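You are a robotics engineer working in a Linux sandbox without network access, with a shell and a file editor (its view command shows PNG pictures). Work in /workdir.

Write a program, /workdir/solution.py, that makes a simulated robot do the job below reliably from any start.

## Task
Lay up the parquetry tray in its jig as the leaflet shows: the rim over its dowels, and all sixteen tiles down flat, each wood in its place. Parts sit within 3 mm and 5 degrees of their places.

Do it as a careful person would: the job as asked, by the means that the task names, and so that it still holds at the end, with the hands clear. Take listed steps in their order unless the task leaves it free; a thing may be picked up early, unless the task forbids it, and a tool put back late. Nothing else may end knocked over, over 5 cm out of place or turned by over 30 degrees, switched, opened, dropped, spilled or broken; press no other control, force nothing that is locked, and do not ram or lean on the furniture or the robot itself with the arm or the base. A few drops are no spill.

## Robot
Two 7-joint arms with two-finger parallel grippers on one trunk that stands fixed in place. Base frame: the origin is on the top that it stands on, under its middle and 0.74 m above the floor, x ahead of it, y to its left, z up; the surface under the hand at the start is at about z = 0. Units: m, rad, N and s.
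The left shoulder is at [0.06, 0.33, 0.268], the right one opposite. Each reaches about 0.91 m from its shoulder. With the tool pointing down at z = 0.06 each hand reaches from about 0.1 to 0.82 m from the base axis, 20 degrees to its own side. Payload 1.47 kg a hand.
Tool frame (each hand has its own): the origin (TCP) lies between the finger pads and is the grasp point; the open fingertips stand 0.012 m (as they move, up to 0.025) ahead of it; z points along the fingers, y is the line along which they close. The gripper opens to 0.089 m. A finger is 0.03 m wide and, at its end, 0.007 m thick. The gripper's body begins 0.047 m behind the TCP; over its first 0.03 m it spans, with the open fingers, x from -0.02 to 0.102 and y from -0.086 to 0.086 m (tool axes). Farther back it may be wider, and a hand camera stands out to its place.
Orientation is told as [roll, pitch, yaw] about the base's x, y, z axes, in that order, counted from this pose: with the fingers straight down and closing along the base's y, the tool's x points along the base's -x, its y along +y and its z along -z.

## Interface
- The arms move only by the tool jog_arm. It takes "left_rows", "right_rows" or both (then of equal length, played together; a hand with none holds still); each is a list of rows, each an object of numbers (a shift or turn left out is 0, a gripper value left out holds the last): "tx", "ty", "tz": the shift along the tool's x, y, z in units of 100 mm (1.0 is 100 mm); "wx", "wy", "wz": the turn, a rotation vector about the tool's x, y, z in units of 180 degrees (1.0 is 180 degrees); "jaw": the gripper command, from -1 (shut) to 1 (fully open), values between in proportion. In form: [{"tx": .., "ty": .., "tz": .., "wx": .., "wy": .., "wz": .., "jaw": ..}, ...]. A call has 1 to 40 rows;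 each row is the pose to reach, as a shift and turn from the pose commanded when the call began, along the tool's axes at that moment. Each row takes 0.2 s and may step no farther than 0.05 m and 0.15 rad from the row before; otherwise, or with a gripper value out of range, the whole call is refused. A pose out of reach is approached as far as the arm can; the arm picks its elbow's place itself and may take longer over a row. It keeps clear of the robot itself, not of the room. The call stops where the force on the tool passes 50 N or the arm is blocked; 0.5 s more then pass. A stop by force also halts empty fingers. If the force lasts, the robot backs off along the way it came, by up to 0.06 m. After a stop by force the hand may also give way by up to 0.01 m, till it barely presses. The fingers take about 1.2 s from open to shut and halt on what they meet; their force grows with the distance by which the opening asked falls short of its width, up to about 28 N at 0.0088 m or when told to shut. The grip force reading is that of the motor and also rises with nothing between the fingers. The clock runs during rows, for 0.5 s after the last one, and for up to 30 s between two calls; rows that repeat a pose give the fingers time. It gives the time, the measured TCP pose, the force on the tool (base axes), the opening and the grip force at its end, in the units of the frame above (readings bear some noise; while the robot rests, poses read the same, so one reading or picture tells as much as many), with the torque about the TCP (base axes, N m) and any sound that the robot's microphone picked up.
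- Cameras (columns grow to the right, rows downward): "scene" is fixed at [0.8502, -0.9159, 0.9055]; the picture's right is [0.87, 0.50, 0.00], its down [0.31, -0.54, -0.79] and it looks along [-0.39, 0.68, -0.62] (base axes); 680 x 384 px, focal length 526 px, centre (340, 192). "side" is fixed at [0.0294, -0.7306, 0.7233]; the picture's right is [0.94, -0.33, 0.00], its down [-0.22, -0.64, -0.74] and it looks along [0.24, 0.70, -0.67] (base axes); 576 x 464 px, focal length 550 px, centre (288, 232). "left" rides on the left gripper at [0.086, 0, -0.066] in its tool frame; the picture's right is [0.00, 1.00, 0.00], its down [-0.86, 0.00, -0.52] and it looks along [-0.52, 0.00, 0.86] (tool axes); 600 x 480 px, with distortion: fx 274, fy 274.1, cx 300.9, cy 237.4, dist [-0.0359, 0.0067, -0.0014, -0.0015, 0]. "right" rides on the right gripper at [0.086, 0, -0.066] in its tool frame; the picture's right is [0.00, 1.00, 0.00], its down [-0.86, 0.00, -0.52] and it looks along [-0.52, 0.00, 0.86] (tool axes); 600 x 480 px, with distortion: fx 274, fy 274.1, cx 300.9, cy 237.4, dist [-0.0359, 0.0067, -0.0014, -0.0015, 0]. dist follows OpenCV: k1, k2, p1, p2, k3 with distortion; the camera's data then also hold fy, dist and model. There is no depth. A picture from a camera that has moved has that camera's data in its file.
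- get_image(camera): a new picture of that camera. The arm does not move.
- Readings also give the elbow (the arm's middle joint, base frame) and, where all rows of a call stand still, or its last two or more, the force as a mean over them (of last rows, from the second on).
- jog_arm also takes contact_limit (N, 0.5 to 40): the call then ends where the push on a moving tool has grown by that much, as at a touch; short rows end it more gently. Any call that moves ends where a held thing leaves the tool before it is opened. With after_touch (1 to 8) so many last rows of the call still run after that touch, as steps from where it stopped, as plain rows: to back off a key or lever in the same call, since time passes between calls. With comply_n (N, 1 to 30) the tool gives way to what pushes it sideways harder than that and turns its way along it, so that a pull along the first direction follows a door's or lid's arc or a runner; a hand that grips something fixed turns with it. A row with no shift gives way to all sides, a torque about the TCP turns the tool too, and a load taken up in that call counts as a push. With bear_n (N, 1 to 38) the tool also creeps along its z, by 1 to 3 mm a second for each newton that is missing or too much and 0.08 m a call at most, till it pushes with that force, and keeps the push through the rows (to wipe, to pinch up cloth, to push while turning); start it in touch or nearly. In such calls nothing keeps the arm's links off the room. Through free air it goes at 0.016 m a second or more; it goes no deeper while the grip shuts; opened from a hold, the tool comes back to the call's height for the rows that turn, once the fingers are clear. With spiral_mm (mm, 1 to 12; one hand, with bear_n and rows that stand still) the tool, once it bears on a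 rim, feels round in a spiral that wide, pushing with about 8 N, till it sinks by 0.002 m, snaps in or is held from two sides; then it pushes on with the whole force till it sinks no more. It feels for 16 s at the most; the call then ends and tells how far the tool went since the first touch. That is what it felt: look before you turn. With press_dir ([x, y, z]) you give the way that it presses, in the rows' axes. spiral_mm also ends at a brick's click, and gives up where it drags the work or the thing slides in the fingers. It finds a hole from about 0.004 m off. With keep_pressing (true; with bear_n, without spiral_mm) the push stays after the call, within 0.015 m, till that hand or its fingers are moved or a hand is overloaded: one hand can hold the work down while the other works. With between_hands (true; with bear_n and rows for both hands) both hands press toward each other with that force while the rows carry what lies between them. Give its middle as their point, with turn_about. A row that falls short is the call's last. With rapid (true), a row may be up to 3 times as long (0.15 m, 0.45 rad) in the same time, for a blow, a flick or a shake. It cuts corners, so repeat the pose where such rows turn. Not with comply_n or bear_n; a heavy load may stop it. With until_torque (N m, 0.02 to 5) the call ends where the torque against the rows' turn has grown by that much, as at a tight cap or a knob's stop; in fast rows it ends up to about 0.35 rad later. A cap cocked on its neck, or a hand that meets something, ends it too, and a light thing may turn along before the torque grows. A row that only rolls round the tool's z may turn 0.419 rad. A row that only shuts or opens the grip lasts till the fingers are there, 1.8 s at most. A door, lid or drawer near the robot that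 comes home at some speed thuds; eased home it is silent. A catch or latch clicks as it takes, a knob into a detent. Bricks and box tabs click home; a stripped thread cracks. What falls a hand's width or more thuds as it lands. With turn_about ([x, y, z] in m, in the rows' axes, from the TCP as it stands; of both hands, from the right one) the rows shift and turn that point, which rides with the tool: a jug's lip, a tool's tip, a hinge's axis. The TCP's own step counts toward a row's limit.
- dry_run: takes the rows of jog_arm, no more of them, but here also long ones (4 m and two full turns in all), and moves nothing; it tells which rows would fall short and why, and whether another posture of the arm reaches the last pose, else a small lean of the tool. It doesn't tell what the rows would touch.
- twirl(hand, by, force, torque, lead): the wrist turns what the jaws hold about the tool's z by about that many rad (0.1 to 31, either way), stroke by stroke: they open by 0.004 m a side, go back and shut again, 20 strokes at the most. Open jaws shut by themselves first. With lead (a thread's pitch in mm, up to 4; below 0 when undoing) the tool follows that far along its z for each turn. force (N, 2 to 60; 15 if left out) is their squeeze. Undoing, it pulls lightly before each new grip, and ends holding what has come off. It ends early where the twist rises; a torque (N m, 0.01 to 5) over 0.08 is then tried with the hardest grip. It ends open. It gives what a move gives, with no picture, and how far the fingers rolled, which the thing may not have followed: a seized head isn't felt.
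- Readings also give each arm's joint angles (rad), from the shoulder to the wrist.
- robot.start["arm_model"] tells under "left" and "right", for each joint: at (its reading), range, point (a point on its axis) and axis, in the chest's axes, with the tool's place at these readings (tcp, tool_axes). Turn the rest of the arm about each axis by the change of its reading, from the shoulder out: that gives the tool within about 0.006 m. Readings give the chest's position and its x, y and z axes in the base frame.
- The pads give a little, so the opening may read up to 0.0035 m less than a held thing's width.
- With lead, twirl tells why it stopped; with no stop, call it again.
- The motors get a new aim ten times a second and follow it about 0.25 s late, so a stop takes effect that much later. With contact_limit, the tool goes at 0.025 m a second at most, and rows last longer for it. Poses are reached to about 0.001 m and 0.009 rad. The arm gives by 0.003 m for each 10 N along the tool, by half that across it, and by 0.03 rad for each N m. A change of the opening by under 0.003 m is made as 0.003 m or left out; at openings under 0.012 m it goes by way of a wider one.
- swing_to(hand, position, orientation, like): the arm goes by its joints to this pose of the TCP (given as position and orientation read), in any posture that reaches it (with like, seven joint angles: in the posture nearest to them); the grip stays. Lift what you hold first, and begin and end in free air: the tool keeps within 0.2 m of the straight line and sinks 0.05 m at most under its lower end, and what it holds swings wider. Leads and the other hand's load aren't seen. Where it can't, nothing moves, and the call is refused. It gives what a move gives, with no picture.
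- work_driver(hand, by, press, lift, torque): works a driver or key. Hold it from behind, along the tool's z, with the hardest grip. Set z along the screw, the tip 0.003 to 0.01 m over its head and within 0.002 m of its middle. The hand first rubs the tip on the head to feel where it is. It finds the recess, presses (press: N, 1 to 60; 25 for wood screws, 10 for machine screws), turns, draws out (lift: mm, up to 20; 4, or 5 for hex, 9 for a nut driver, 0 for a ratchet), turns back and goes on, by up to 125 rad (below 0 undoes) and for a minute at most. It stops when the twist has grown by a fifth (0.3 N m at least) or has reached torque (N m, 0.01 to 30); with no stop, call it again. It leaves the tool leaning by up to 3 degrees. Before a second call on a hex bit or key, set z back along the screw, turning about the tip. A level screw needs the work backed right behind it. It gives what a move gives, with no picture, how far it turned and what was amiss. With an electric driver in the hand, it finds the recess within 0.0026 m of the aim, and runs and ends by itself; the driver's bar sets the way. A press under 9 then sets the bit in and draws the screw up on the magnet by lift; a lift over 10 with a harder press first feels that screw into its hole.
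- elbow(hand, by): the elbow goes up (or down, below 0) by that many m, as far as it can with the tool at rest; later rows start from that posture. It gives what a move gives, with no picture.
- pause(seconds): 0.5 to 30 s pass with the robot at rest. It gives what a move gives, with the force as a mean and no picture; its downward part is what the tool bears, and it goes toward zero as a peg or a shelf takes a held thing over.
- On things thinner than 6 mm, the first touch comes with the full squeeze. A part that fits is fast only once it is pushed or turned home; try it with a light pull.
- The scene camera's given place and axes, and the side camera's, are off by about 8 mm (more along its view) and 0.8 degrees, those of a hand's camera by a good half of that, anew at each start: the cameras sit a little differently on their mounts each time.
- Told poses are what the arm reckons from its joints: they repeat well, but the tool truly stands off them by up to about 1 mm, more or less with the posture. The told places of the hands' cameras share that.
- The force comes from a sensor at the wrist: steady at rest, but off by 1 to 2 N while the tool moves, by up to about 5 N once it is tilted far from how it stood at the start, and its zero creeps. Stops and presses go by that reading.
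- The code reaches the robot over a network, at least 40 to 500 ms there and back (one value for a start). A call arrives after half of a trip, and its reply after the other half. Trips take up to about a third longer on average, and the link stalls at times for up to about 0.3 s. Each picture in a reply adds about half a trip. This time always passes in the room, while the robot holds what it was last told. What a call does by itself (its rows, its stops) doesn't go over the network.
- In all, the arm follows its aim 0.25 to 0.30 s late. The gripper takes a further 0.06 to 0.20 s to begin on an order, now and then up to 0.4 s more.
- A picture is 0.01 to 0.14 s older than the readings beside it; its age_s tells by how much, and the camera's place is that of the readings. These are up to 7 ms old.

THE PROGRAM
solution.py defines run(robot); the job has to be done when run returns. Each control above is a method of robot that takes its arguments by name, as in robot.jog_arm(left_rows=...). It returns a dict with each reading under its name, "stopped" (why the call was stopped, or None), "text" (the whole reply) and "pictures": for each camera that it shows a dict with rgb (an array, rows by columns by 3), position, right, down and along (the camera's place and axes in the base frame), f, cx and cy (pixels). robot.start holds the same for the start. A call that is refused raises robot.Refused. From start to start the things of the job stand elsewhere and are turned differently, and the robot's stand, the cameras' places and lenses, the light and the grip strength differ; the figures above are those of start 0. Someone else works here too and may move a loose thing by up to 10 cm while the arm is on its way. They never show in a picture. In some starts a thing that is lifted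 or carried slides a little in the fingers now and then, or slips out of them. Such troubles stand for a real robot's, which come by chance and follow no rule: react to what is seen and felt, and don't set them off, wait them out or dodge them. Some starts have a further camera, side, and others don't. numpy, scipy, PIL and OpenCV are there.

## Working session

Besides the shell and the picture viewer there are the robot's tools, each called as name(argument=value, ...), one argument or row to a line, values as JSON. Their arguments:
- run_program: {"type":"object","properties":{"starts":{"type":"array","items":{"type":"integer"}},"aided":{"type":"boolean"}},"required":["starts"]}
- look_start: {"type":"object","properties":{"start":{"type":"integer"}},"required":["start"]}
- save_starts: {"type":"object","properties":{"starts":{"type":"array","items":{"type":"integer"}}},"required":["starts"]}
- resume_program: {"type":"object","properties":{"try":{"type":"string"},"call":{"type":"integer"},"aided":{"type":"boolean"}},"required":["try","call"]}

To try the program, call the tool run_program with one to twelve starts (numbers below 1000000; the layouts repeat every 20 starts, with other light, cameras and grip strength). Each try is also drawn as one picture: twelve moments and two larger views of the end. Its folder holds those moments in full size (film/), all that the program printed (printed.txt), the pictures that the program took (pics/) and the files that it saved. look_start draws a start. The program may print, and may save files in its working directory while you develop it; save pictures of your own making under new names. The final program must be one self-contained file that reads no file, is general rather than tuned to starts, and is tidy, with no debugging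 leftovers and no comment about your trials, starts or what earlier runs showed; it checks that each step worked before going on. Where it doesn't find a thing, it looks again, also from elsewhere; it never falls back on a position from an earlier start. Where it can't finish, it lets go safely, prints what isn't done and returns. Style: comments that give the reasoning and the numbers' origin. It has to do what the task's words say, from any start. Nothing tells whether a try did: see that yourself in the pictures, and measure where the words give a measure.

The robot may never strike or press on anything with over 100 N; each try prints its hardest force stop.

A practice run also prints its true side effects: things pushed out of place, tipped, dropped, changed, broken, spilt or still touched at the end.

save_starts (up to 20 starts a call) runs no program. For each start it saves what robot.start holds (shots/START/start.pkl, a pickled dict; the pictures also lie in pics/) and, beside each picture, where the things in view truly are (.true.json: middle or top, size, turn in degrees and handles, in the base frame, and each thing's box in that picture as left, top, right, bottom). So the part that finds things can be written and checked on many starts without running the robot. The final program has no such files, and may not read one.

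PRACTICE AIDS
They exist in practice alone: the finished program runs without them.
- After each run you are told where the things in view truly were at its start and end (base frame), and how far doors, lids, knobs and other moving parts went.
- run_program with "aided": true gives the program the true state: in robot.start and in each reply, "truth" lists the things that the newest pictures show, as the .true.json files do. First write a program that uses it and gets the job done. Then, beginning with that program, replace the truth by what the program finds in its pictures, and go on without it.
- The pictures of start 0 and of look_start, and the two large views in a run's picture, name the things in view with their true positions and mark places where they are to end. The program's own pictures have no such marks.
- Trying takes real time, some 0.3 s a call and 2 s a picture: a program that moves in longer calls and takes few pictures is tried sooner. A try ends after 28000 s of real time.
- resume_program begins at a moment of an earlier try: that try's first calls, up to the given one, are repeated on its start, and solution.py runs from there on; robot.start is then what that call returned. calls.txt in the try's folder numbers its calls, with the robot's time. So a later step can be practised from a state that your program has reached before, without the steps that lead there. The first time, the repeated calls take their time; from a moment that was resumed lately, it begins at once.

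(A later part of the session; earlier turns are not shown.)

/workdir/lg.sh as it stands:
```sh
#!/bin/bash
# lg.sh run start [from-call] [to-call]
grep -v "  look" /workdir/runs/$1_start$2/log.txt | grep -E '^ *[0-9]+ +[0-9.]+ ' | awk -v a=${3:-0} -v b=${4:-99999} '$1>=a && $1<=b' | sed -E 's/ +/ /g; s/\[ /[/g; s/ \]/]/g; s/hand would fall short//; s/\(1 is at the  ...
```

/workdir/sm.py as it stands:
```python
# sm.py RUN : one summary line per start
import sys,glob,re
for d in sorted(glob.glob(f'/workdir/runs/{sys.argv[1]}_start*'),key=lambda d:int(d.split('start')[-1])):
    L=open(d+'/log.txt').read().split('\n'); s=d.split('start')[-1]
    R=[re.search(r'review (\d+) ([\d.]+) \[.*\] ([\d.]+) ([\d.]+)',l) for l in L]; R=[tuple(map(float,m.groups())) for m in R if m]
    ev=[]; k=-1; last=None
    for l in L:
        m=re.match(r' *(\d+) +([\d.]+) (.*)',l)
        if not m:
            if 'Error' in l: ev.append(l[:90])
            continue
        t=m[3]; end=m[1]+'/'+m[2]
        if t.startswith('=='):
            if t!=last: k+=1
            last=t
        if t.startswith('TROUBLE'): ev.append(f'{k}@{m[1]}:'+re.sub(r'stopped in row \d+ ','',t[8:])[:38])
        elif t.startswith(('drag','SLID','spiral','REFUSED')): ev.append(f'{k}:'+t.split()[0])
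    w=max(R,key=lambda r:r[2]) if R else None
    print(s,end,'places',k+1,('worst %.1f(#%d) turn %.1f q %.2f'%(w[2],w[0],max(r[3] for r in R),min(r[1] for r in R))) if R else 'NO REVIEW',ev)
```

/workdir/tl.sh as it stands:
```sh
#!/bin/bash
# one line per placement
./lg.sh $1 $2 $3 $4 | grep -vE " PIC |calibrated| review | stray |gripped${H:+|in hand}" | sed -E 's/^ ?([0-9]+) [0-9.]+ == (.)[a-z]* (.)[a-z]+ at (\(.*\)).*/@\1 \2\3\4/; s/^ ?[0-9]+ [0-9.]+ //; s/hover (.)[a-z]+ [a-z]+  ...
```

View /workdir/pics/a.png

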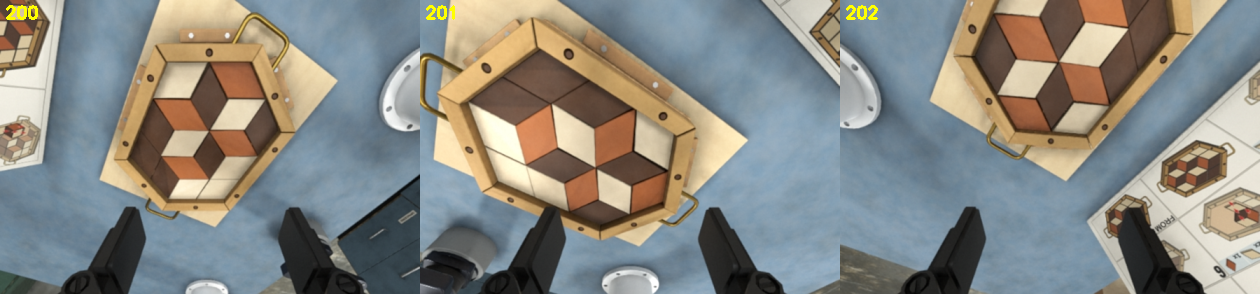

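run_program(
  starts=[109,115,117,34,61,64,66,70],
)

```text
start 109: the program ran to its end; ended at 1541 s after 906 calls; force stops 0; side effects: none; picture: runs/020_start109/film.png
truly, at the start (base frame, m): rim rail middle [0.459, 0.107, 0.013], turned -90.0 degrees; rim end middle [0.22, -0.493, 0.013], turned -83.0 degrees; rim rail middle [0.529, -0.117, 0.013], turned -92.0 degrees; rim end middle [0.422, 0.475, 0.013], turned 94.0 degrees; maple tile middle [0.465, 0.242, 0.007], turned -121.0 degrees; maple tile middle [0.386, -0.242, 0.007], turned -61.0 degrees; maple tile middle [0.386, 0.334, 0.007], turned -120.0 degrees; maple tile middle [0.179, -0.249, 0.007], turned -25.0 degrees; maple tile middle [0.316, 0.216, 0.007], turned -102.0 degrees; maple tile middle [0.387, -0.346, 0.007], turned -61.0 degrees; walnut tile middle [0.118, 0.131, 0.007], turned -121.0 degrees; walnut tile middle [0.512, 0.358, 0.007], turned -100.0 degrees; walnut tile middle [0.165, 0.278, 0.007], turned -104.0 degrees; walnut tile middle [0.307, -0.334, 0.007], turned -62.0 degrees; walnut tile middle [0.466, -0.365, 0.007], turned -77.0 degrees; walnut tile middle [0.386, 0.242, 0.007], turned -119.0 degrees
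truly, at the end (base frame, m): rim rail middle [0.214, 0.0, 0.032], turned -90.0 degrees; rim end middle [0.31, -0.12, 0.032], turned -90.0 degrees; rim rail middle [0.405, 0.0, 0.032], turned 90.0 degrees; rim end middle [0.31, 0.12, 0.032], turned 90.0 degrees; maple tile middle [0.288, 0.088, 0.026], turned -120.0 degrees; maple tile middle [0.245, 0.063, 0.026], turned -120.0 degrees; maple tile middle [0.245, 0.013, 0.026], turned 60.0 degrees; maple tile middle [0.288, -0.062, 0.026], turned -120.0 degrees; maple tile middle [0.375, -0.062, 0.026], turned -119.0 degrees; maple tile middle [0.331, 0.014, 0.026], turned 60.0 degrees; walnut tile middle [0.245, -0.062, 0.026], turned 120.0 degrees; walnut tile middle [0.331, 0.088, 0.026], turned 120.0 degrees; walnut tile middle [0.332, -0.062, 0.026], turned -59.0 degrees; walnut tile middle [0.374, 0.013, 0.026], turned -60.0 degrees; walnut tile middle [0.288, 0.014, 0.026], turned -60.0 degrees; walnut tile middle [0.374, 0.063, 0.026], turned -60.0 degrees

start 115: the program ran to its end; ended at 1584 s after 883 calls; force stops 0; side effects: none; picture: runs/020_start115/film.png
truly, at the start (base frame, m): rim rail middle [0.496, 0.079, 0.013], turned -94.0 degrees; rim end middle [0.392, -0.491, 0.013], turned -90.0 degrees; rim rail middle [0.475, -0.109, 0.013], turned -90.0 degrees; rim end middle [0.456, 0.485, 0.013], turned 67.0 degrees; maple tile middle [0.471, 0.227, 0.007], turned -137.0 degrees; maple tile middle [0.392, -0.214, 0.007], turned -74.0 degrees; maple tile middle [0.39, 0.333, 0.007], turned -104.0 degrees; maple tile middle [0.126, -0.209, 0.007], turned -87.0 degrees; maple tile middle [0.304, 0.218, 0.007], turned -113.0 degrees; maple tile middle [0.386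, -0.334, 0.007], turned -57.0 degrees; walnut tile middle [0.142, 0.211, 0.007], turned -120.0 degrees; walnut tile middle [0.599, 0.301, 0.007], turned -101.0 degrees; walnut tile middle [0.183, 0.338, 0.007], turned -149.0 degrees; walnut tile middle [0.307, -0.334, 0.007], turned -62.0 degrees; walnut tile middle [0.511, -0.344, 0.007], turned -35.0 degrees; walnut tile middle [0.386, 0.242, 0.007], turned -119.0 degrees
truly, at the end (base frame, m): rim rail middle [0.406, 0.0, 0.032], turned 90.0 degrees; rim end middle [0.31, 0.121, 0.032], turned 90.0 degrees; rim rail middle [0.214, 0.001, 0.032], turned -90.0 degrees; rim end middle [0.31, -0.12, 0.032], turned -90.0 degrees; maple tile middle [0.375, -0.062, 0.026], turned 60.0 degrees; maple tile middle [0.245, 0.063, 0.026], turned 60.0 degrees; maple tile middle [0.289, 0.088, 0.026], turned -120.0 degrees; maple tile middle [0.288, -0.062, 0.026], turned -120.0 degrees; maple tile middle [0.332, 0.014, 0.026], turned -120.0 degrees; maple tile middle [0.245, 0.013, 0.026], turned 60.0 degrees; walnut tile middle [0.245, -0.062, 0.026], turned -60.0 degrees; walnut tile middle [0.375, 0.063, 0.026], turned -60.0 degrees; walnut tile middle [0.331, -0.062, 0.026], turned 120.0 degrees; walnut tile middle [0.375, 0.014, 0.026], turned -60.0 degrees; walnut tile middle [0.288, 0.014, 0.026], turned 120.0 degrees; walnut tile middle [0.331, 0.088, 0.026], turned 120.0 degrees

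start 117: the program ran to its end; ended at 1191 s after 721 calls; force stops 0; side effects: none; picture: runs/020_start117/film.png
truly, at the start (base frame, m): rim rail middle [0.467, 0.088, 0.013], turned -96.0 degrees; rim end middle [0.354, -0.457, 0.013], turned -88.0 degrees; rim rail middle [0.494, -0.109, 0.013], turned -89.0 degrees; rim end middle [0.306, 0.495, 0.013], turned 88.0 degrees; maple tile middle [0.465, 0.242, 0.007], turned -121.0 degrees; maple tile middle [0.386, -0.242, 0.007], turned -61.0 degrees; maple tile middle [0.386, 0.334, 0.007], turned -120.0 degrees; maple tile middle [0.166, -0.211, 0.007], turned -88.0 degrees; maple tile middle [0.307, 0.242, 0.007], turned -120.0 degrees; maple tile middle [0.386, -0.334, 0.007], turned -57.0 degrees; walnut tile middle [0.187, 0.222, 0.007], turned -157.0 degrees; walnut tile middle [0.493, 0.366, 0.007], turned -145.0 degrees; walnut tile middle [0.203, 0.328, 0.007], turned -132.0 degrees; walnut tile middle [0.307, -0.334, 0.007], turned -62.0 degrees; walnut tile middle [0.492, -0.342, 0.007], turned -85.0 degrees; walnut tile middle [0.386, 0.242, 0.007], turned -119.0 degrees
truly, at the end (base frame, m): rim rail middle [0.406, 0.001, 0.032], turned 90.0 degrees; rim end middle [0.31, 0.121, 0.032], turned 90.0 degrees; rim rail middle [0.214, 0.001, 0.032], turned -90.0 degrees; rim end middle [0.31, -0.119, 0.032], turned -90.0 degrees; maple tile middle [0.245, 0.063, 0.026], turned -120.0 degrees; maple tile middle [0.375, -0.062, 0.026], turned 60.0 degrees; maple tile middle [0.289, 0.088, 0.026], turned 60.0 degrees; maple tile middle [0.288, -0.062, 0.026], turned -120.0 degrees; maple tile middle [0.245, 0.013, 0.026], turned -120.0 degrees; maple tile middle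 [0.332, 0.014, 0.026], turned -120.0 degrees; walnut tile middle [0.375, 0.014, 0.026], turned 120.0 degrees; walnut tile middle [0.332, 0.088, 0.026], turned 120.0 degrees; walnut tile middle [0.332, -0.062, 0.026], turned 120.0 degrees; walnut tile middle [0.288, 0.014, 0.026], turned -60.0 degrees; walnut tile middle [0.245, -0.062, 0.026], turned -60.0 degrees; walnut tile middle [0.374, 0.063, 0.026], turned -60.0 degrees

start 34: the program ran to its end; ended at 1758 s after 953 calls; force stops 0; side effects: none; picture: runs/020_start34/film.png
truly, at the start (base frame, m): rim rail middle [0.414, 0.332, 0.013], turned -92.0 degrees; rim end middle [0.341, -0.246, 0.013], turned -122.0 degrees; rim rail middle [0.424, 0.146, 0.013], turned -104.0 degrees; rim end middle [0.21, 0.749, 0.013], turned 101.0 degrees; maple tile middle [0.415, 0.492, 0.007], turned -121.0 degrees; maple tile middle [0.336, 0.008, 0.007], turned -61.0 degrees; maple tile middle [0.336, 0.584, 0.007], turned -120.0 degrees; maple tile middle [0.117, 0.034, 0.007], turned -22.0 degrees; maple tile middle [0.257, 0.484, 0.007], turned -117.0 degrees; maple tile middle [0.336, -0.084, 0.007], turned -57.0 degrees; walnut tile middle [0.102, 0.464, 0.007], turned -132.0 degrees; walnut tile middle [0.434, 0.626, 0.007], turned -88.0 degrees; walnut tile middle [0.143, 0.615, 0.007], turned -109.0 degrees; walnut tile middle [0.257, -0.084, 0.007], turned -62.0 degrees; walnut tile middle [0.415, -0.084, 0.007], turned -62.0 degrees; walnut tile middle [0.336, 0.492, 0.007], turned -119.0 degrees
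truly, at the end (base frame, m): rim rail middle [0.356, 0.251, 0.032], turned -90.0 degrees; rim end middle [0.26, 0.13, 0.032], turned -90.0 degrees; rim rail middle [0.165, 0.251, 0.032], turned 90.0 degrees; rim end middle [0.26, 0.371, 0.032], turned 90.0 degrees; maple tile middle [0.239, 0.338, 0.026], turned -120.0 degrees; maple tile middle [0.195, 0.263, 0.026], turned 60.0 degrees; maple tile middle [0.195, 0.313, 0.026], turned -120.0 degrees; maple tile middle [0.238, 0.188, 0.026], turned -120.0 degrees; maple tile middle [0.325, 0.188, 0.026], turned 60.0 degrees; maple tile middle [0.282, 0.264, 0.026], turned 60.0 degrees; walnut tile middle [0.282, 0.188, 0.026], turned 120.0 degrees; walnut tile middle [0.282, 0.338, 0.026], turned 120.0 degrees; walnut tile middle [0.195, 0.188, 0.026], turned 120.0 degrees; walnut tile middle [0.325, 0.313, 0.026], turned -60.0 degrees; walnut tile middle [0.325, 0.264, 0.026], turned 120.0 degrees; walnut tile middle [0.238, 0.264, 0.026], turned 120.0 degrees

start 61: the program ran to its end; ended at 2612 s after 1245 calls; force stops 0; side effects: none; picture: runs/020_start61/film.png
truly, at the start (base frame, m): rim rail middle [0.482, 0.094, 0.013], turned -77.0 degrees; rim end middle [0.272, -0.492, 0.013], turned -97.0 degrees; rim rail middle [0.483, -0.094, 0.013], turned -80.0 degrees; rim end middle [0.293, 0.459, 0.013], turned 92.0 degrees; maple tile middle [0.465, 0.242, 0.007], turned -121.0 degrees; maple tile middle [0.383, -0.23, 0.007], turned -69.0 degrees; maple tile middle [0.386, 0.334, 0.007], turned -120.0 degrees; maple tile middle [0.217, -0.226, 0.007], turned -83.0 degrees; maple tile middle [0.307, 0.242, 0.007], turned -120.0 degrees; maple tile middle [0.386,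 -0.334, 0.007], turned -57.0 degrees; walnut tile middle [0.145, 0.236, 0.007], turned -139.0 degrees; walnut tile middle [0.549, 0.262, 0.007], turned -119.0 degrees; walnut tile middle [0.214, 0.337, 0.007], turned -115.0 degrees; walnut tile middle [0.307, -0.334, 0.007], turned -62.0 degrees; walnut tile middle [0.544, -0.342, 0.007], turned -42.0 degrees; walnut tile middle [0.387, 0.242, 0.007], turned -114.0 degrees
truly, at the end (base frame, m): rim rail middle [0.406, 0.0, 0.032], turned 90.0 degrees; rim end middle [0.338, -0.18, 0.021], turned 103.0 degrees; rim rail middle [0.214, 0.001, 0.032], turned -91.0 degrees; rim end middle [0.311, 0.121, 0.032], turned 90.0 degrees; maple tile middle [0.289, 0.089, 0.026], turned -120.0 degrees; maple tile middle [0.375, -0.068, 0.026], turned 61.0 degrees; maple tile middle [0.244, 0.014, 0.026], turned 59.0 degrees; maple tile middle [0.215, -0.228, 0.007], turned -86.0 degrees; maple tile middle [0.331, 0.014, 0.026], turned -122.0 degrees; maple tile middle [0.245, 0.063, 0.026], turned 59.0 degrees; walnut tile middle [0.145, 0.236, 0.007], turned -139.0 degrees; walnut tile middle [0.332, 0.088, 0.026], turned 120.0 degrees; walnut tile middle [0.244, -0.067, 0.026], turned 118.0 degrees; walnut tile middle [0.375, 0.013, 0.026], turned 120.0 degrees; walnut tile middle [0.287, 0.015, 0.026], turned 119.0 degrees; walnut tile middle [0.375, 0.063, 0.026], turned -60.0 degrees
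Stopped: no part for it is to be seen
Not laid: cherry tile at (0, -100) mm in the jig
Not laid: maple tile at (-22, -62) mm in the jig
Not laid: walnut tile at (22, -62) mm in the jig

start 64: the program ran to its end; ended at 2337 s after 1184 calls; force stops 0; side effects: none; picture: runs/020_start64/film.png
truly, at the start (base frame, m): rim rail middle [0.487, 0.107, 0.013], turned -111.0 degrees; rim end middle [0.221, -0.483, 0.013], turned -72.0 degrees; rim rail middle [0.477, -0.094, 0.013], turned -82.0 degrees; rim end middle [0.231, 0.463, 0.013], turned 89.0 degrees; maple tile middle [0.465, 0.242, 0.007], turned -121.0 degrees; maple tile middle [0.381, -0.229, 0.007], turned -78.0 degrees; maple tile middle [0.386, 0.334, 0.007], turned -120.0 degrees; maple tile middle [0.185, -0.233, 0.007], turned -68.0 degrees; maple tile middle [0.307, 0.242, 0.007], turned -120.0 degrees; maple tile middle [0.386, -0.334, 0.007], turned -57.0 degrees; walnut tile middle [0.126, 0.207, 0.007], turned -111.0 degrees; walnut tile middle [0.474, 0.366, 0.007], turned -153.0 degrees; walnut tile middle [0.166, 0.339, 0.007], turned -134.0 degrees; walnut tile middle [0.307, -0.339, 0.007], turned -65.0 degrees; walnut tile middle [0.551, -0.282, 0.007], turned -71.0 degrees; walnut tile middle [0.386, 0.242, 0.007], turned -119.0 degrees
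truly, at the end (base frame, m): rim rail middle [0.406, 0.001, 0.032], turned 90.0 degrees; rim end middle [0.31, 0.121, 0.032], turned 90.0 degrees; rim rail middle [0.214, 0.001, 0.032], turned -90.0 degrees; rim end middle [0.31, -0.12, 0.032], turned -90.0 degrees; maple tile middle [0.245, 0.063, 0.026], turned -120.0 degrees; maple tile middle [0.375, -0.062, 0.026], turned -120.0 degrees; maple tile middle [0.289, 0.088, 0.026], turned 60.0 degrees; maple tile middle [0.288, -0.062, 0.026], turned -120.0 degrees; maple tile middle [0.245, 0.013, 0.026], turned -120.0 degrees; maple tile middle [0.332, 0.014, 0.026], turned 60.0 degrees; walnut tile middle [0.245, -0.062, 0.026], turned -60.0 degrees; walnut tile middle [0.332, 0.088, 0.026], turned 120.0 degrees; walnut tile middle [0.332, -0.062, 0.026], turned 120.0 degrees; walnut tile middle [0.375, 0.014, 0.026], turned -60.0 degrees; walnut tile middle [0.288, 0.014, 0.026], turned -60.0 degrees; walnut tile middle [0.375, 0.063, 0.026], turned -60.0 degrees

start 66: the program ran to its end; ended at 1553 s after 855 calls; force stops 0; side effects: none; picture: runs/020_start66/film.png
truly, at the start (base frame, m): rim rail middle [0.455, 0.088, 0.013], turned -96.0 degrees; rim end middle [0.32, -0.481, 0.013], turned -77.0 degrees; rim rail middle [0.492, -0.108, 0.013], turned -85.0 degrees; rim end middle [0.284, 0.465, 0.013], turned 92.0 degrees; maple tile middle [0.465, 0.242, 0.007], turned -121.0 degrees; maple tile middle [0.386, -0.242, 0.007], turned -61.0 degrees; maple tile middle [0.386, 0.334, 0.007], turned -120.0 degrees; maple tile middle [0.142, -0.238, 0.007], turned -86.0 degrees; maple tile middle [0.308, 0.218, 0.007], turned -113.0 degrees; maple tile middle [0.386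, -0.334, 0.007], turned -57.0 degrees; walnut tile middle [0.104, 0.138, 0.007], turned -133.0 degrees; walnut tile middle [0.563, 0.32, 0.007], turned -87.0 degrees; walnut tile middle [0.182, 0.287, 0.007], turned -121.0 degrees; walnut tile middle [0.23, -0.233, 0.007], turned -75.0 degrees; walnut tile middle [0.517, -0.352, 0.007], turned -56.0 degrees; walnut tile middle [0.386, 0.242, 0.007], turned -119.0 degrees
truly, at the end (base frame, m): rim rail middle [0.214, 0.001, 0.032], turned -90.0 degrees; rim end middle [0.31, -0.12, 0.032], turned -90.0 degrees; rim rail middle [0.406, 0.0, 0.032], turned 90.0 degrees; rim end middle [0.31, 0.12, 0.032], turned 90.0 degrees; maple tile middle [0.245, 0.013, 0.026], turned -120.0 degrees; maple tile middle [0.289, 0.088, 0.026], turned 60.0 degrees; maple tile middle [0.332, 0.014, 0.026], turned -120.0 degrees; maple tile middle [0.288, -0.062, 0.026], turned -120.0 degrees; maple tile middle [0.375, -0.062, 0.026], turned -120.0 degrees; maple tile middle [0.245, 0.063, 0.026], turned 60.0 degrees; walnut tile middle [0.245, -0.062, 0.026], turned -60.0 degrees; walnut tile middle [0.375, 0.063, 0.026], turned -60.0 degrees; walnut tile middle [0.331, -0.062, 0.026], turned 120.0 degrees; walnut tile middle [0.375, 0.013, 0.026], turned -60.0 degrees; walnut tile middle [0.332, 0.088, 0.026], turned 120.0 degrees; walnut tile middle [0.288, 0.014, 0.026], turned 120.0 degrees

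start 70: the program ran to its end; ended at 1287 s after 797 calls; force stops 0; side effects: none; picture: runs/020_start70/film.png
truly, at the start (base frame, m): rim rail middle [0.468, 0.078, 0.013], turned -105.0 degrees; rim end middle [0.424, -0.472, 0.013], turned -86.0 degrees; rim rail middle [0.481, -0.108, 0.013], turned -94.0 degrees; rim end middle [0.312, 0.493, 0.013], turned 103.0 degrees; maple tile middle [0.465, 0.242, 0.007], turned -121.0 degrees; maple tile middle [0.386, -0.242, 0.007], turned -61.0 degrees; maple tile middle [0.398, 0.361, 0.007], turned -95.0 degrees; maple tile middle [0.12, -0.122, 0.007], turned -42.0 degrees; maple tile middle [0.307, 0.242, 0.007], turned -120.0 degrees; maple tile middle [0.386, -0.334, 0.007], turned -57.0 degrees; walnut tile middle [0.156, 0.15, 0.007], turned -98.0 degrees; walnut tile middle [0.483, 0.361, 0.007], turned -128.0 degrees; walnut tile middle [0.2, 0.275, 0.007], turned -80.0 degrees; walnut tile middle [0.307, -0.334, 0.007], turned -62.0 degrees; walnut tile middle [0.512, -0.338, 0.007], turned -53.0 degrees; walnut tile middle [0.386, 0.242, 0.007], turned -119.0 degrees
truly, at the end (base frame, m): rim rail middle [0.406, 0.001, 0.032], turned 90.0 degrees; rim end middle [0.31, -0.119, 0.032], turned -90.0 degrees; rim rail middle [0.214, 0.001, 0.032], turned -90.0 degrees; rim end middle [0.31, 0.121, 0.032], turned 90.0 degrees; maple tile middle [0.245, 0.063, 0.026], turned -120.0 degrees; maple tile middle [0.289, 0.088, 0.026], turned -120.0 degrees; maple tile middle [0.245, 0.014, 0.026], turned -120.0 degrees; maple tile middle [0.288, -0.062, 0.026], turned 60.0 degrees; maple tile middle [0.375, -0.062, 0.026], turned -120.0 degrees; maple tile middle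 [0.332, 0.014, 0.026], turned 60.0 degrees; walnut tile middle [0.245, -0.062, 0.026], turned 120.0 degrees; walnut tile middle [0.332, 0.088, 0.026], turned 120.0 degrees; walnut tile middle [0.332, -0.062, 0.026], turned -60.0 degrees; walnut tile middle [0.375, 0.014, 0.026], turned -60.0 degrees; walnut tile middle [0.288, 0.014, 0.026], turned 120.0 degrees; walnut tile middle [0.375, 0.063, 0.026], turned -60.0 degrees
```

```bash
cd /workdir; python3 sm.py 020 | sed -E "s/'[0-9]+@[0-9]+:INJECTED DROP'/D/g; s/'[0-9]+:(SLID|spiral)',? ?//g" | cut -c1-900; ./tl.sh 020 61 | head -30 | cut -c1-700
```

```text
34 950/1743.8 places 20 worst 1.9(#15) turn 1.3 q 0.80 [D, D, D, D, D, D, D, D, D, D, '13@600:it no longer lies where it was seen', '13:drag', '13:drag', D, D, D]
61 1242/2599.6 places 18 NO REVIEW [D, D, '4@170:it no longer lies where it was seen', D, D, D, D, '15@497:it slipped out of the fingers', D, '16:drag', '16@613:the hand met something on its way down', '16:drag', '17@724:the tile does not go home', '17@736:it no longer lies where it was seen', '17@781:it no longer lies where it was seen', '17@845:no part for it is to be seen', '17@911:no part for it is to be seen', '17@983:no part for it is to be seen', '17@1052:no part for it is to be seen', '17@1100:it no longer lies where it was seen', '17@1172:no part for it is to be seen', '17@1242:no part for it is to be seen']
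64 1179/2322.6 places 20 worst 1.9(#13) turn 1.0 q 0.85 ['1@62:the hand met something on its way down', D, '1:drag', '1@163:no part for it is to be seen', '1:drag', '1@181:there is nothing under the fingers', '1@241:no part for it is to be seen', '1:drag', '1@259:there is nothing under the fingers', '1:drag', '1:drag', D, D, '3@431:the hand met something on its way down', D, D, D, D, D, D, D, D, D, D, D]
66 852/1538.6 places 20 worst 1.7(#10) turn 1.6 q 0.81 ['-1:REFUSED', '-1@4:it found no way there; nothing moved', D, '0:drag', '0@97:the rail cannot be passed on', '0:drag', '0@141:it slipped out of the fingers', '0:drag', '0@173:the fingers did not close on it', D, '1@251:it no longer lies where it was seen', D, D, D, D]
70 792/1273.5 places 20 worst 2.2(#10) turn 1.2 q 0.89 ['0@58:the hand met something on its way down', D, D, D, D, D, '9@367:it no longer lies where it was seen', D, D, D]
109 901/1527.1 places 20 worst 1.8(#8) turn 1.2 q 0.82 [D, D, D, D, D, D, D, '8:drag', D, D, D, D, D, D]
115 880/1570.7 places 20 worst 2.4(#10) turn 1.1 q 0.87 [D, D, '1@113:the fingers did not close on it', D, D, D, D, D, D, D, '10:drag', D, D]
117 718/1179.8 places 20 worst 1.6(#13) turn 0.9 q 0.76 [D, D, D, D, D, D, D, '14:drag', D, D, D]
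loose cccceemmmmmmrrwwwwww (array([0.54, -0.03]), -4)
46 or(96, 0) l[481 94]T0 h1.00 dT0.15 S 0.91 [-1.14 0.02 -6.35]
60 or(-96, 0) l[482 -94]T0 TROUBLE INJECTED DROP hunt oak rail [214.23 0.4] (array([283.82, -42.59, 18.82]), -87, 0)
81 or(-96, 0) detour [490. 80. 0.] 0.00 l[283 -42]T0 h1.00 l[490 79]T0 h0.97 dT0.22 S 0.92 [0.48 0.06 2.12]
105 oe(0, 146) l[291 484]T0 h1.00 dT24.86 STOP it sank and bears agai spiral [0.68 -0.03 -0.24] [-0.4 0.5 0.] S 1.00 [-0.57 -1.32 -7.6]
118 oe(0, -146) r[268 -517]T0 TROUBLE INJECTED DROP hunt oak end [310.65 -146.68] None hunt oak end [309.53 -0.1] None hunt oak end [309.64 279.9] None hunt oak end [309.42 -280.1] (array([309.54, -148.1 , 19.09]), -90, 1)
168 oe(0, -146)
168 mt(-65, 62) r[382 -230]F0 TROUBLE it no longer lies where it was seen hunt maple tile [382.33 -230.29] (array([382.07, -230.12, -0.44]), -69, 1)
182 mt(-65, 62) r[385 -333]T0 h0.93 dF0.39 cT3:4.7 pT3.75 S 0.81 [-0.61 1.19] -0.56
204 mt(-22, 88) r[306 241]T0 TROUBLE INJECTED DROP hunt maple tile [303.18 160.4] (array([309.08, 240.84, 0.23]), -121, 3)
224 mt(-22, 88) l[464 242]T0 h0.97 dF0.09 cT3:5.1 cT7:9.3 S 0.95 [-1.39 0.57] 1.01
238 wt(22, 88) l[548 261]T0 h0.97 dF-0.51 cT3:3.9 cT3:3.8 S 0.93 [-0.29 1.12] 0.89
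252 wt(65, 62) l[386 242]T0 h0.86 SLID 0.86 [1.69 -1.2 -51.74] cT3:3.1 dF-0.32 pT3.51 S 1.00 [0.81 0.88] 1.02
273 mt(-65, 12) l[385 333]T0 TROUBLE INJECTED DROP hunt maple tile [280.65 38.12] None hunt maple tile [309.98 0.25] None hunt maple tile [309.49 280.25] (array([377.74, 170.5 , 8.94]), 118, 14)
307 mt(-65, 12) detour [410. 240. 0.] 0.00 l[377 170]T0 h1.00 l[409 240]T0 l[409 240]T0 h0.95 dF-0.01 cT3:4.0 cT3:5.3 S 1.00 [-0.97 1.38] 0.65
336 ct(0, 50) l[306 335]T0 h0.95 SLID 1.00 [-0.29 3.52 -25.08] dF-0.93 cT3:4.9 cF7:10.4 S 0.78 [-0.51 1.37] -0.20
351 wt(-22, 12) r[542 -341]T0 h0.83 dF0.39 cT3:5.1 cT3:4.4 S 1.00 [-1.17 2.08] -0.14
371 mt(22, 12) r[309 239]T0 h0.90 dF-0.51 cT3:4.8 cT7:9.1 S 0.90 [-1.3 0.26] -0.34
386 wt(65, 12) r[306 -333]T0 STOP the held thing left th TROUBLE INJECTED DROP hunt walnut tile [369.04 -240.63] (array([363.73, -290.12, 6.73]), -74, 22)
403 wt(65, 12) detour [410. -360. 0.] 0.00 r[363 -289]T0 h0.90 r[411 -359]T0 r[411 -359]T0 h0.85 cT3:3.8 dF0.19 cT3:4.9 cT0:1.8 S 1.00 [-1.45 1.77] 0.12
438 ct(43, -25) r[464 -241]T0 h0.95 dF-0.11 cF3:5.7 cT7:9.2 S 0.87 [0.01 2.06] -0.22
454 ct(-43, -25) r[326 -250]T0 h0.93 dF-0.01 cF3:5.5 cT7:9.7 S 0.97 [-0.07 1.45] -1.14
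469 wt(-65, -62) detour [330. 360. 0.] 30.00 l[213 337]T30 TROUBLE INJECTED DROP hunt walnut tile [330.44 359.68] (array([319.25, 338.37, -0.38]), -141, 2)
491 wt(-65, -62) l[319 338]T0 STOP the held thing left th TROUBLE it slipped out of the fingers hunt walnut tile [357.39 253.26] (array([340.97, 277.24, -0.22]), -104, 1)
509 wt(-65, -62) l[340 276]T0 h0.91 cF3:5.9 dF0.39 pF4.03 S 1.00 [0.46 -3.55] -1.70 pT0.22 S 0.89 [-1.77 -2.23] -1.54
542 mt(65, -62) r[381 -230]T0 TROUBLE INJECTED DROP hunt maple tile [358.72 -68.1] (array([357.49, -72.86, 17.71]), 39, 1)
564 mt(65, -62) drag [357.49 -72.86 17.71] [-50. 0. 0.] t0.99 hunt maple tile [357.49 -72.86] (array([311.74, -73.14, 18.19]), -145, 1) detour [370. -240. 0.] 0.00 r[312 -73]T0 h0.67 SLID 0.95 [-0.14 1.29 -28.63] r[370 -238]T0 r[370 -238]T0 h0.90 cF3:6.0 dF0.49 TROUBLE the hand met something on its way down hunt maple tile [357.45 -72.44] (array([356.24, -71.75, 18.09]), 53, 1)
624 mt(65, -62) drag [356.24 -71.75 18.09] [-50. 0. 0.] t0.91 hunt maple tile [356.24 -71.75] (array([317.01, -76.88, 18.09]), 40, 1) detour [370. -240. 0.] 0.00 r[317 -77]T0 h0.69 SLID 0.98 [0.07 0.61 -34.01] r[371 -239]T0 h0.93 cF3:6.3 dF0.19 pT1.31 S 0.75 [1.72 0.] 0.29
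672 ct(0, -100) detour [330. -360. 0.] 35.00 r[182 -344]T35 h0.98 r[329 -359]T0 h1.00 dF-0.21 pF5.08 S 1.00 [3.02 -5.04] -0.35 pF4.82 S 0.83 [-4.87 -7.77] -3.66 pF5.82 S 0.96 [-2.27 -11.01] -3.87 pF5.80 S 0.80 [-1.8 -11.36] -4.01 TROUBLE the tile does not go home hunt cherry tile [307.69 -111.46] (array([350.65, -32.33, 33.99]), 0, 4)
734 ct(0, -100) detour [490. -40. 0.] 5.00 r[350 -32]F5 TROUBLE it no longer lies where it was seen hunt cherry tile [350.68 -32.54] None hunt cherry tile [309.53 -0.1] None hunt cherry tile [309.64 279.9] None hunt cherry tile [309.42 -280.1] (array([313.31, -138.28, 61.96]), 153, 86)
```

View /workdir/runs/020_start61/film.png

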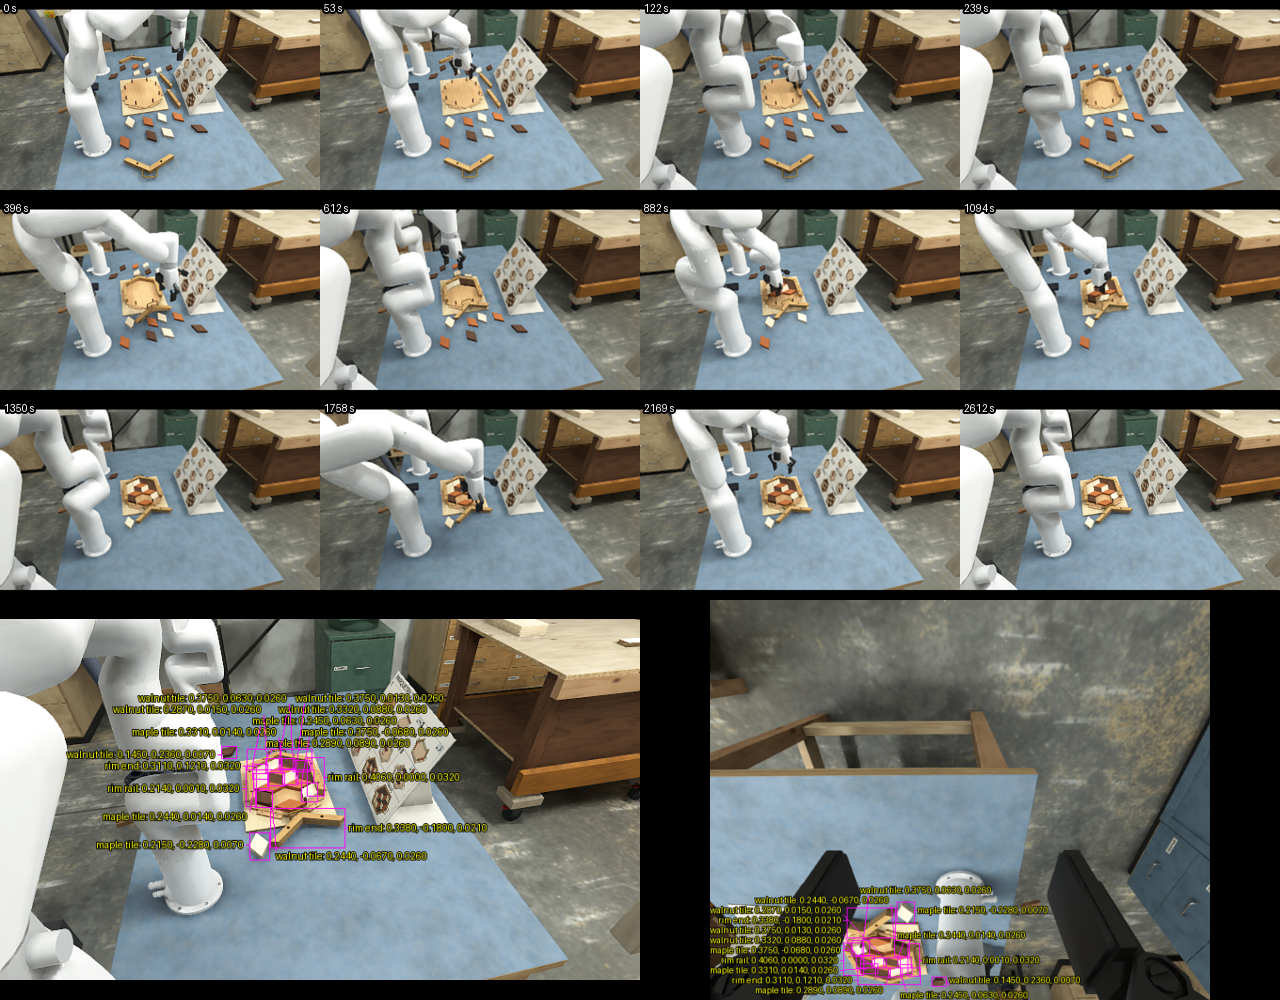

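```bash
cd /workdir && for f in runs/01[5-8]_start*/log.txt; do awk -v f=$f '/== oak/{o=1;k=$5} /== (maple|walnut|cherry)/{o=0} o&&/SLID|slipped/{print f,k,$0}' $f; done | sed -E 's/runs.//; s/.log.txt//; s/ +/ /g' | cut -c1-100; ./tl.sh 020 64 | sed -n 2,14p | cut -c1-520;  ./tl.sh 020 66 | sed -n 1,8p | cut -c1-520
```

```text
016_start7 rail 50 101.7 TROUBLE it slipped out of the fingers
016_start7 rail 89 193.9 SLID 0.95 [ -0.49 -0.63 -35.58]
016_start7 rail 103 219.3 SLID 0.97 [0.83 2.5 0.03]
016_start8 rail 51 129.9 SLID 0.73 [ 0.98 1.02 -28.6 ]
017_start10 rail 66 136.5 TROUBLE it slipped out of the fingers
017_start10 rail 97 215.6 SLID 0.86 [ -0.43 -0.6 -14.09]
018_start40 rail 70 127.1 SLID 0.98 [0.31 2.31 3.07]
018_start40 end 102 179.5 SLID 0.49 [ -0.37 4.76 106.51]
018_start40 end 107 184.8 SLID 0.55 [ -7.68 9.46 142.84]
018_start40 end 109 187.3 TROUBLE it slipped out of the fingers
018_start53 end 93 192.5 SLID 1.00 [-1.27 0.4 44.68]
018_start55 end 103 203.9 SLID 0.89 [ -7.2 16.62 135.62]
44 or(96, 0) l[486 107]T0 h1.00 dT0.38 S 0.96 [-0.39 0.09 -0.79]
57 or(-96, 0) l[475 -93]T0 TROUBLE the hand met something on its way down hunt oak rail [475.9 -93.86] (array([509.34, -135.42, 0.06]), -82, 0)
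75 or(-96, 0) r[509 -135]T0 TROUBLE INJECTED DROP hunt oak rail [214.3 -0.5] None hunt oak rail [310.06 0.14] (array([387.06, 5.4 , 19.61]), 90, 3)
98 or(-96, 0) drag [387.06 5.4 19.61] [-50. 0. 0.] t-2.13 hunt oak rail [387.06 5.4] None hunt oak rail [310.06 0.14] None hunt oak rail [310.25 280.14] None hunt oak rail [309.87 -279.85] None hunt oak rail [310.42 520.14] None hunt oak rail [309.71 -519.85] None TROUBLE no part for it is to be seen hunt oak rail [310.06 0.14] (array([387.18, 4.2 , 19.08]), 90, 3)
178 or(-96, 0) drag [387.18 4.2 19.08] [-50. 0. 0.] TROUBLE there is nothing under the fingers hunt oak rail [387.18 4.2] None hunt oak rail [309.3 0.43] None hunt oak rail [309.44 280.43] None hunt oak rail [309.17 -279.57] None hunt oak rail [309.55 520.43] None hunt oak rail [309.05 -519.57] None
241 or(-96, 0) TROUBLE no part for it is to be seen hunt oak rail [310.06 0.14] (array([387.18, 4.74, 19.46]), 90, 3)
256 or(-96, 0) drag [387.18 4.74 19.46] [-50. 0. 0.] TROUBLE there is nothing under the fingers hunt oak rail [387.18 4.74] None hunt oak rail [309.3 0.43] (array([387.2 , 17.68, 20.21]), -90, 1)
280 or(-96, 0) drag [387.2 17.68 20.21] [-46.19 -19.13 0.] t-1.61 hunt oak rail [387.2 17.68] None hunt oak rail [309.3 0.43] (array([217.56, -0.12, 29.09]), -90, 91) drag [217.56 -0.12 29.09] [50. 0. 0.] t-1.56 hunt oak rail [217.56 -0.12] (array([267.77, -3.3 , 28.18]), -84, 87) detour [320. 0. 140.] 90.00 l[267 -3]T90 h0.95 SLID 0.95 [-1.54 1.91 29.42] h0.95 SLID 0.89 [-1.4 -0.37 -28.52] r[489 -79]T0 h0.97 dT0.1 S 0.93 [-0.14 0.27 -4.71]
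354 oe(0, 146) r[229 -507]T0 TROUBLE INJECTED DROP hunt oak end [308.79 146.28] (array([348.91, 100.79, 19.52]), 78, 27)
374 oe(0, 146) detour [530. 320. 0.] 5.00 l[348 100]T5 h0.98 l[530 320]T0 h0.97 dT-0.06 S 0.94 [0.06 0.08 -5.74]
398 oe(0, -146) l[231 488]T0 TROUBLE INJECTED DROP hunt oak end [387.84 -51.13] None hunt oak end [309.3 0.43] (array([421.87, 66.18, 69.14]), -31, 58)
426 oe(0, -146) detour [450. -400. 0.] 25.00 r[421 65]T25 TROUBLE the hand met something on its way down hunt oak end [421.48 65.85] (array([418.26, 53.64, 66.85]), -46, 54)
445 oe(0, -146) detour [450. 440. 0.] 0.00 l[418 53]T0 h1.00 l[450 440]T0 h0.93 dT-0.15 S 0.92 [0.47 -0.03 1.75]
REFUSED swing_to it found no way there; nothing moved TROUBLE it found no way there; nothing moved loose cccceemmmmmmrrwwwwww (array([0.54, -0.01]), -3)
51 or(96, 0) r[491 -107]T0 TROUBLE INJECTED DROP hunt oak rail [404.77 -0.2] (array([418.55, 6.04, 23.9]), 93, 56)
74 or(96, 0) drag [418.55 6.04 23.9] [0. 50. 0.] t-2.26 hunt oak rail [418.55 6.04] (array([442.8 , 38.15, 29.16]), 90, 91) detour [320. 0. 140.] 90.00 r[442 38]T90 h0.65 SLID 0.40 [-1.37 -1.12 11.93] TROUBLE the rail cannot be passed on h0.40 SLID 0.40 [-0.85 -0.47 -11.88] hunt oak rail [442.91 38.15] (array([416.62, 43.74, 25.73]), 90, 90)
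117 or(96, 0) drag [416.62 43.74 25.73] [-0. -50. 0.] t-1.62 hunt oak rail [416.62 43.74] (array([445.06, 6.31, 30.67]), 90, 89) detour [320. 0. 140.] 90.00 l[445 6]T90 STOP the held thing left th TROUBLE it slipped out of the fingers hunt oak rail [399.83 -21.57] (array([458.07, -38.49, 8.99]), 74, 89)
152 or(96, 0) drag [458.07 -38.49 8.99] [19.13 46.19 0.] t-1.11 hunt oak rail [458.07 -38.49] (array([476.36, 4.28, 9.22]), 74, 91) detour [320. 0. 140.] 90.00 r[476 4]T90 TROUBLE the fingers did not close on it hunt oak rail [476.45 4.14] (array([475.28, -51.19, 9.06]), 75, 92)
185 or(96, 0) detour [320. 0. 140.] 90.00 l[475 -51]T90 detour [320. 0. 140.] 90.00 l[475 -51]T90 h1.00 SLID 1.00 [1.86 0.28 11.78] h1.00 SLID 1.00 [-0.68 0.73 -34.02] r[489 -440]T0 h0.98 dT24.43 spiral [0.52 -1.41 -0.77] [0.4 -0.2 5.1] S 0.87 [-1.26 -0.13 0.22]
228 or(-96, 0) r[456 89]T0 TROUBLE INJECTED DROP hunt oak rail [242.66 19.53] (array([291.02, 57.53, 18.91]), 92, 4)
249 or(-96, 0) detour [490. 120. 0.] 0.00 l[291 57]F0 TROUBLE it no longer lies where it was seen hunt oak rail [291.05 57.63] (array([310.21, 58.61, 18.14]), -88, 1)
```

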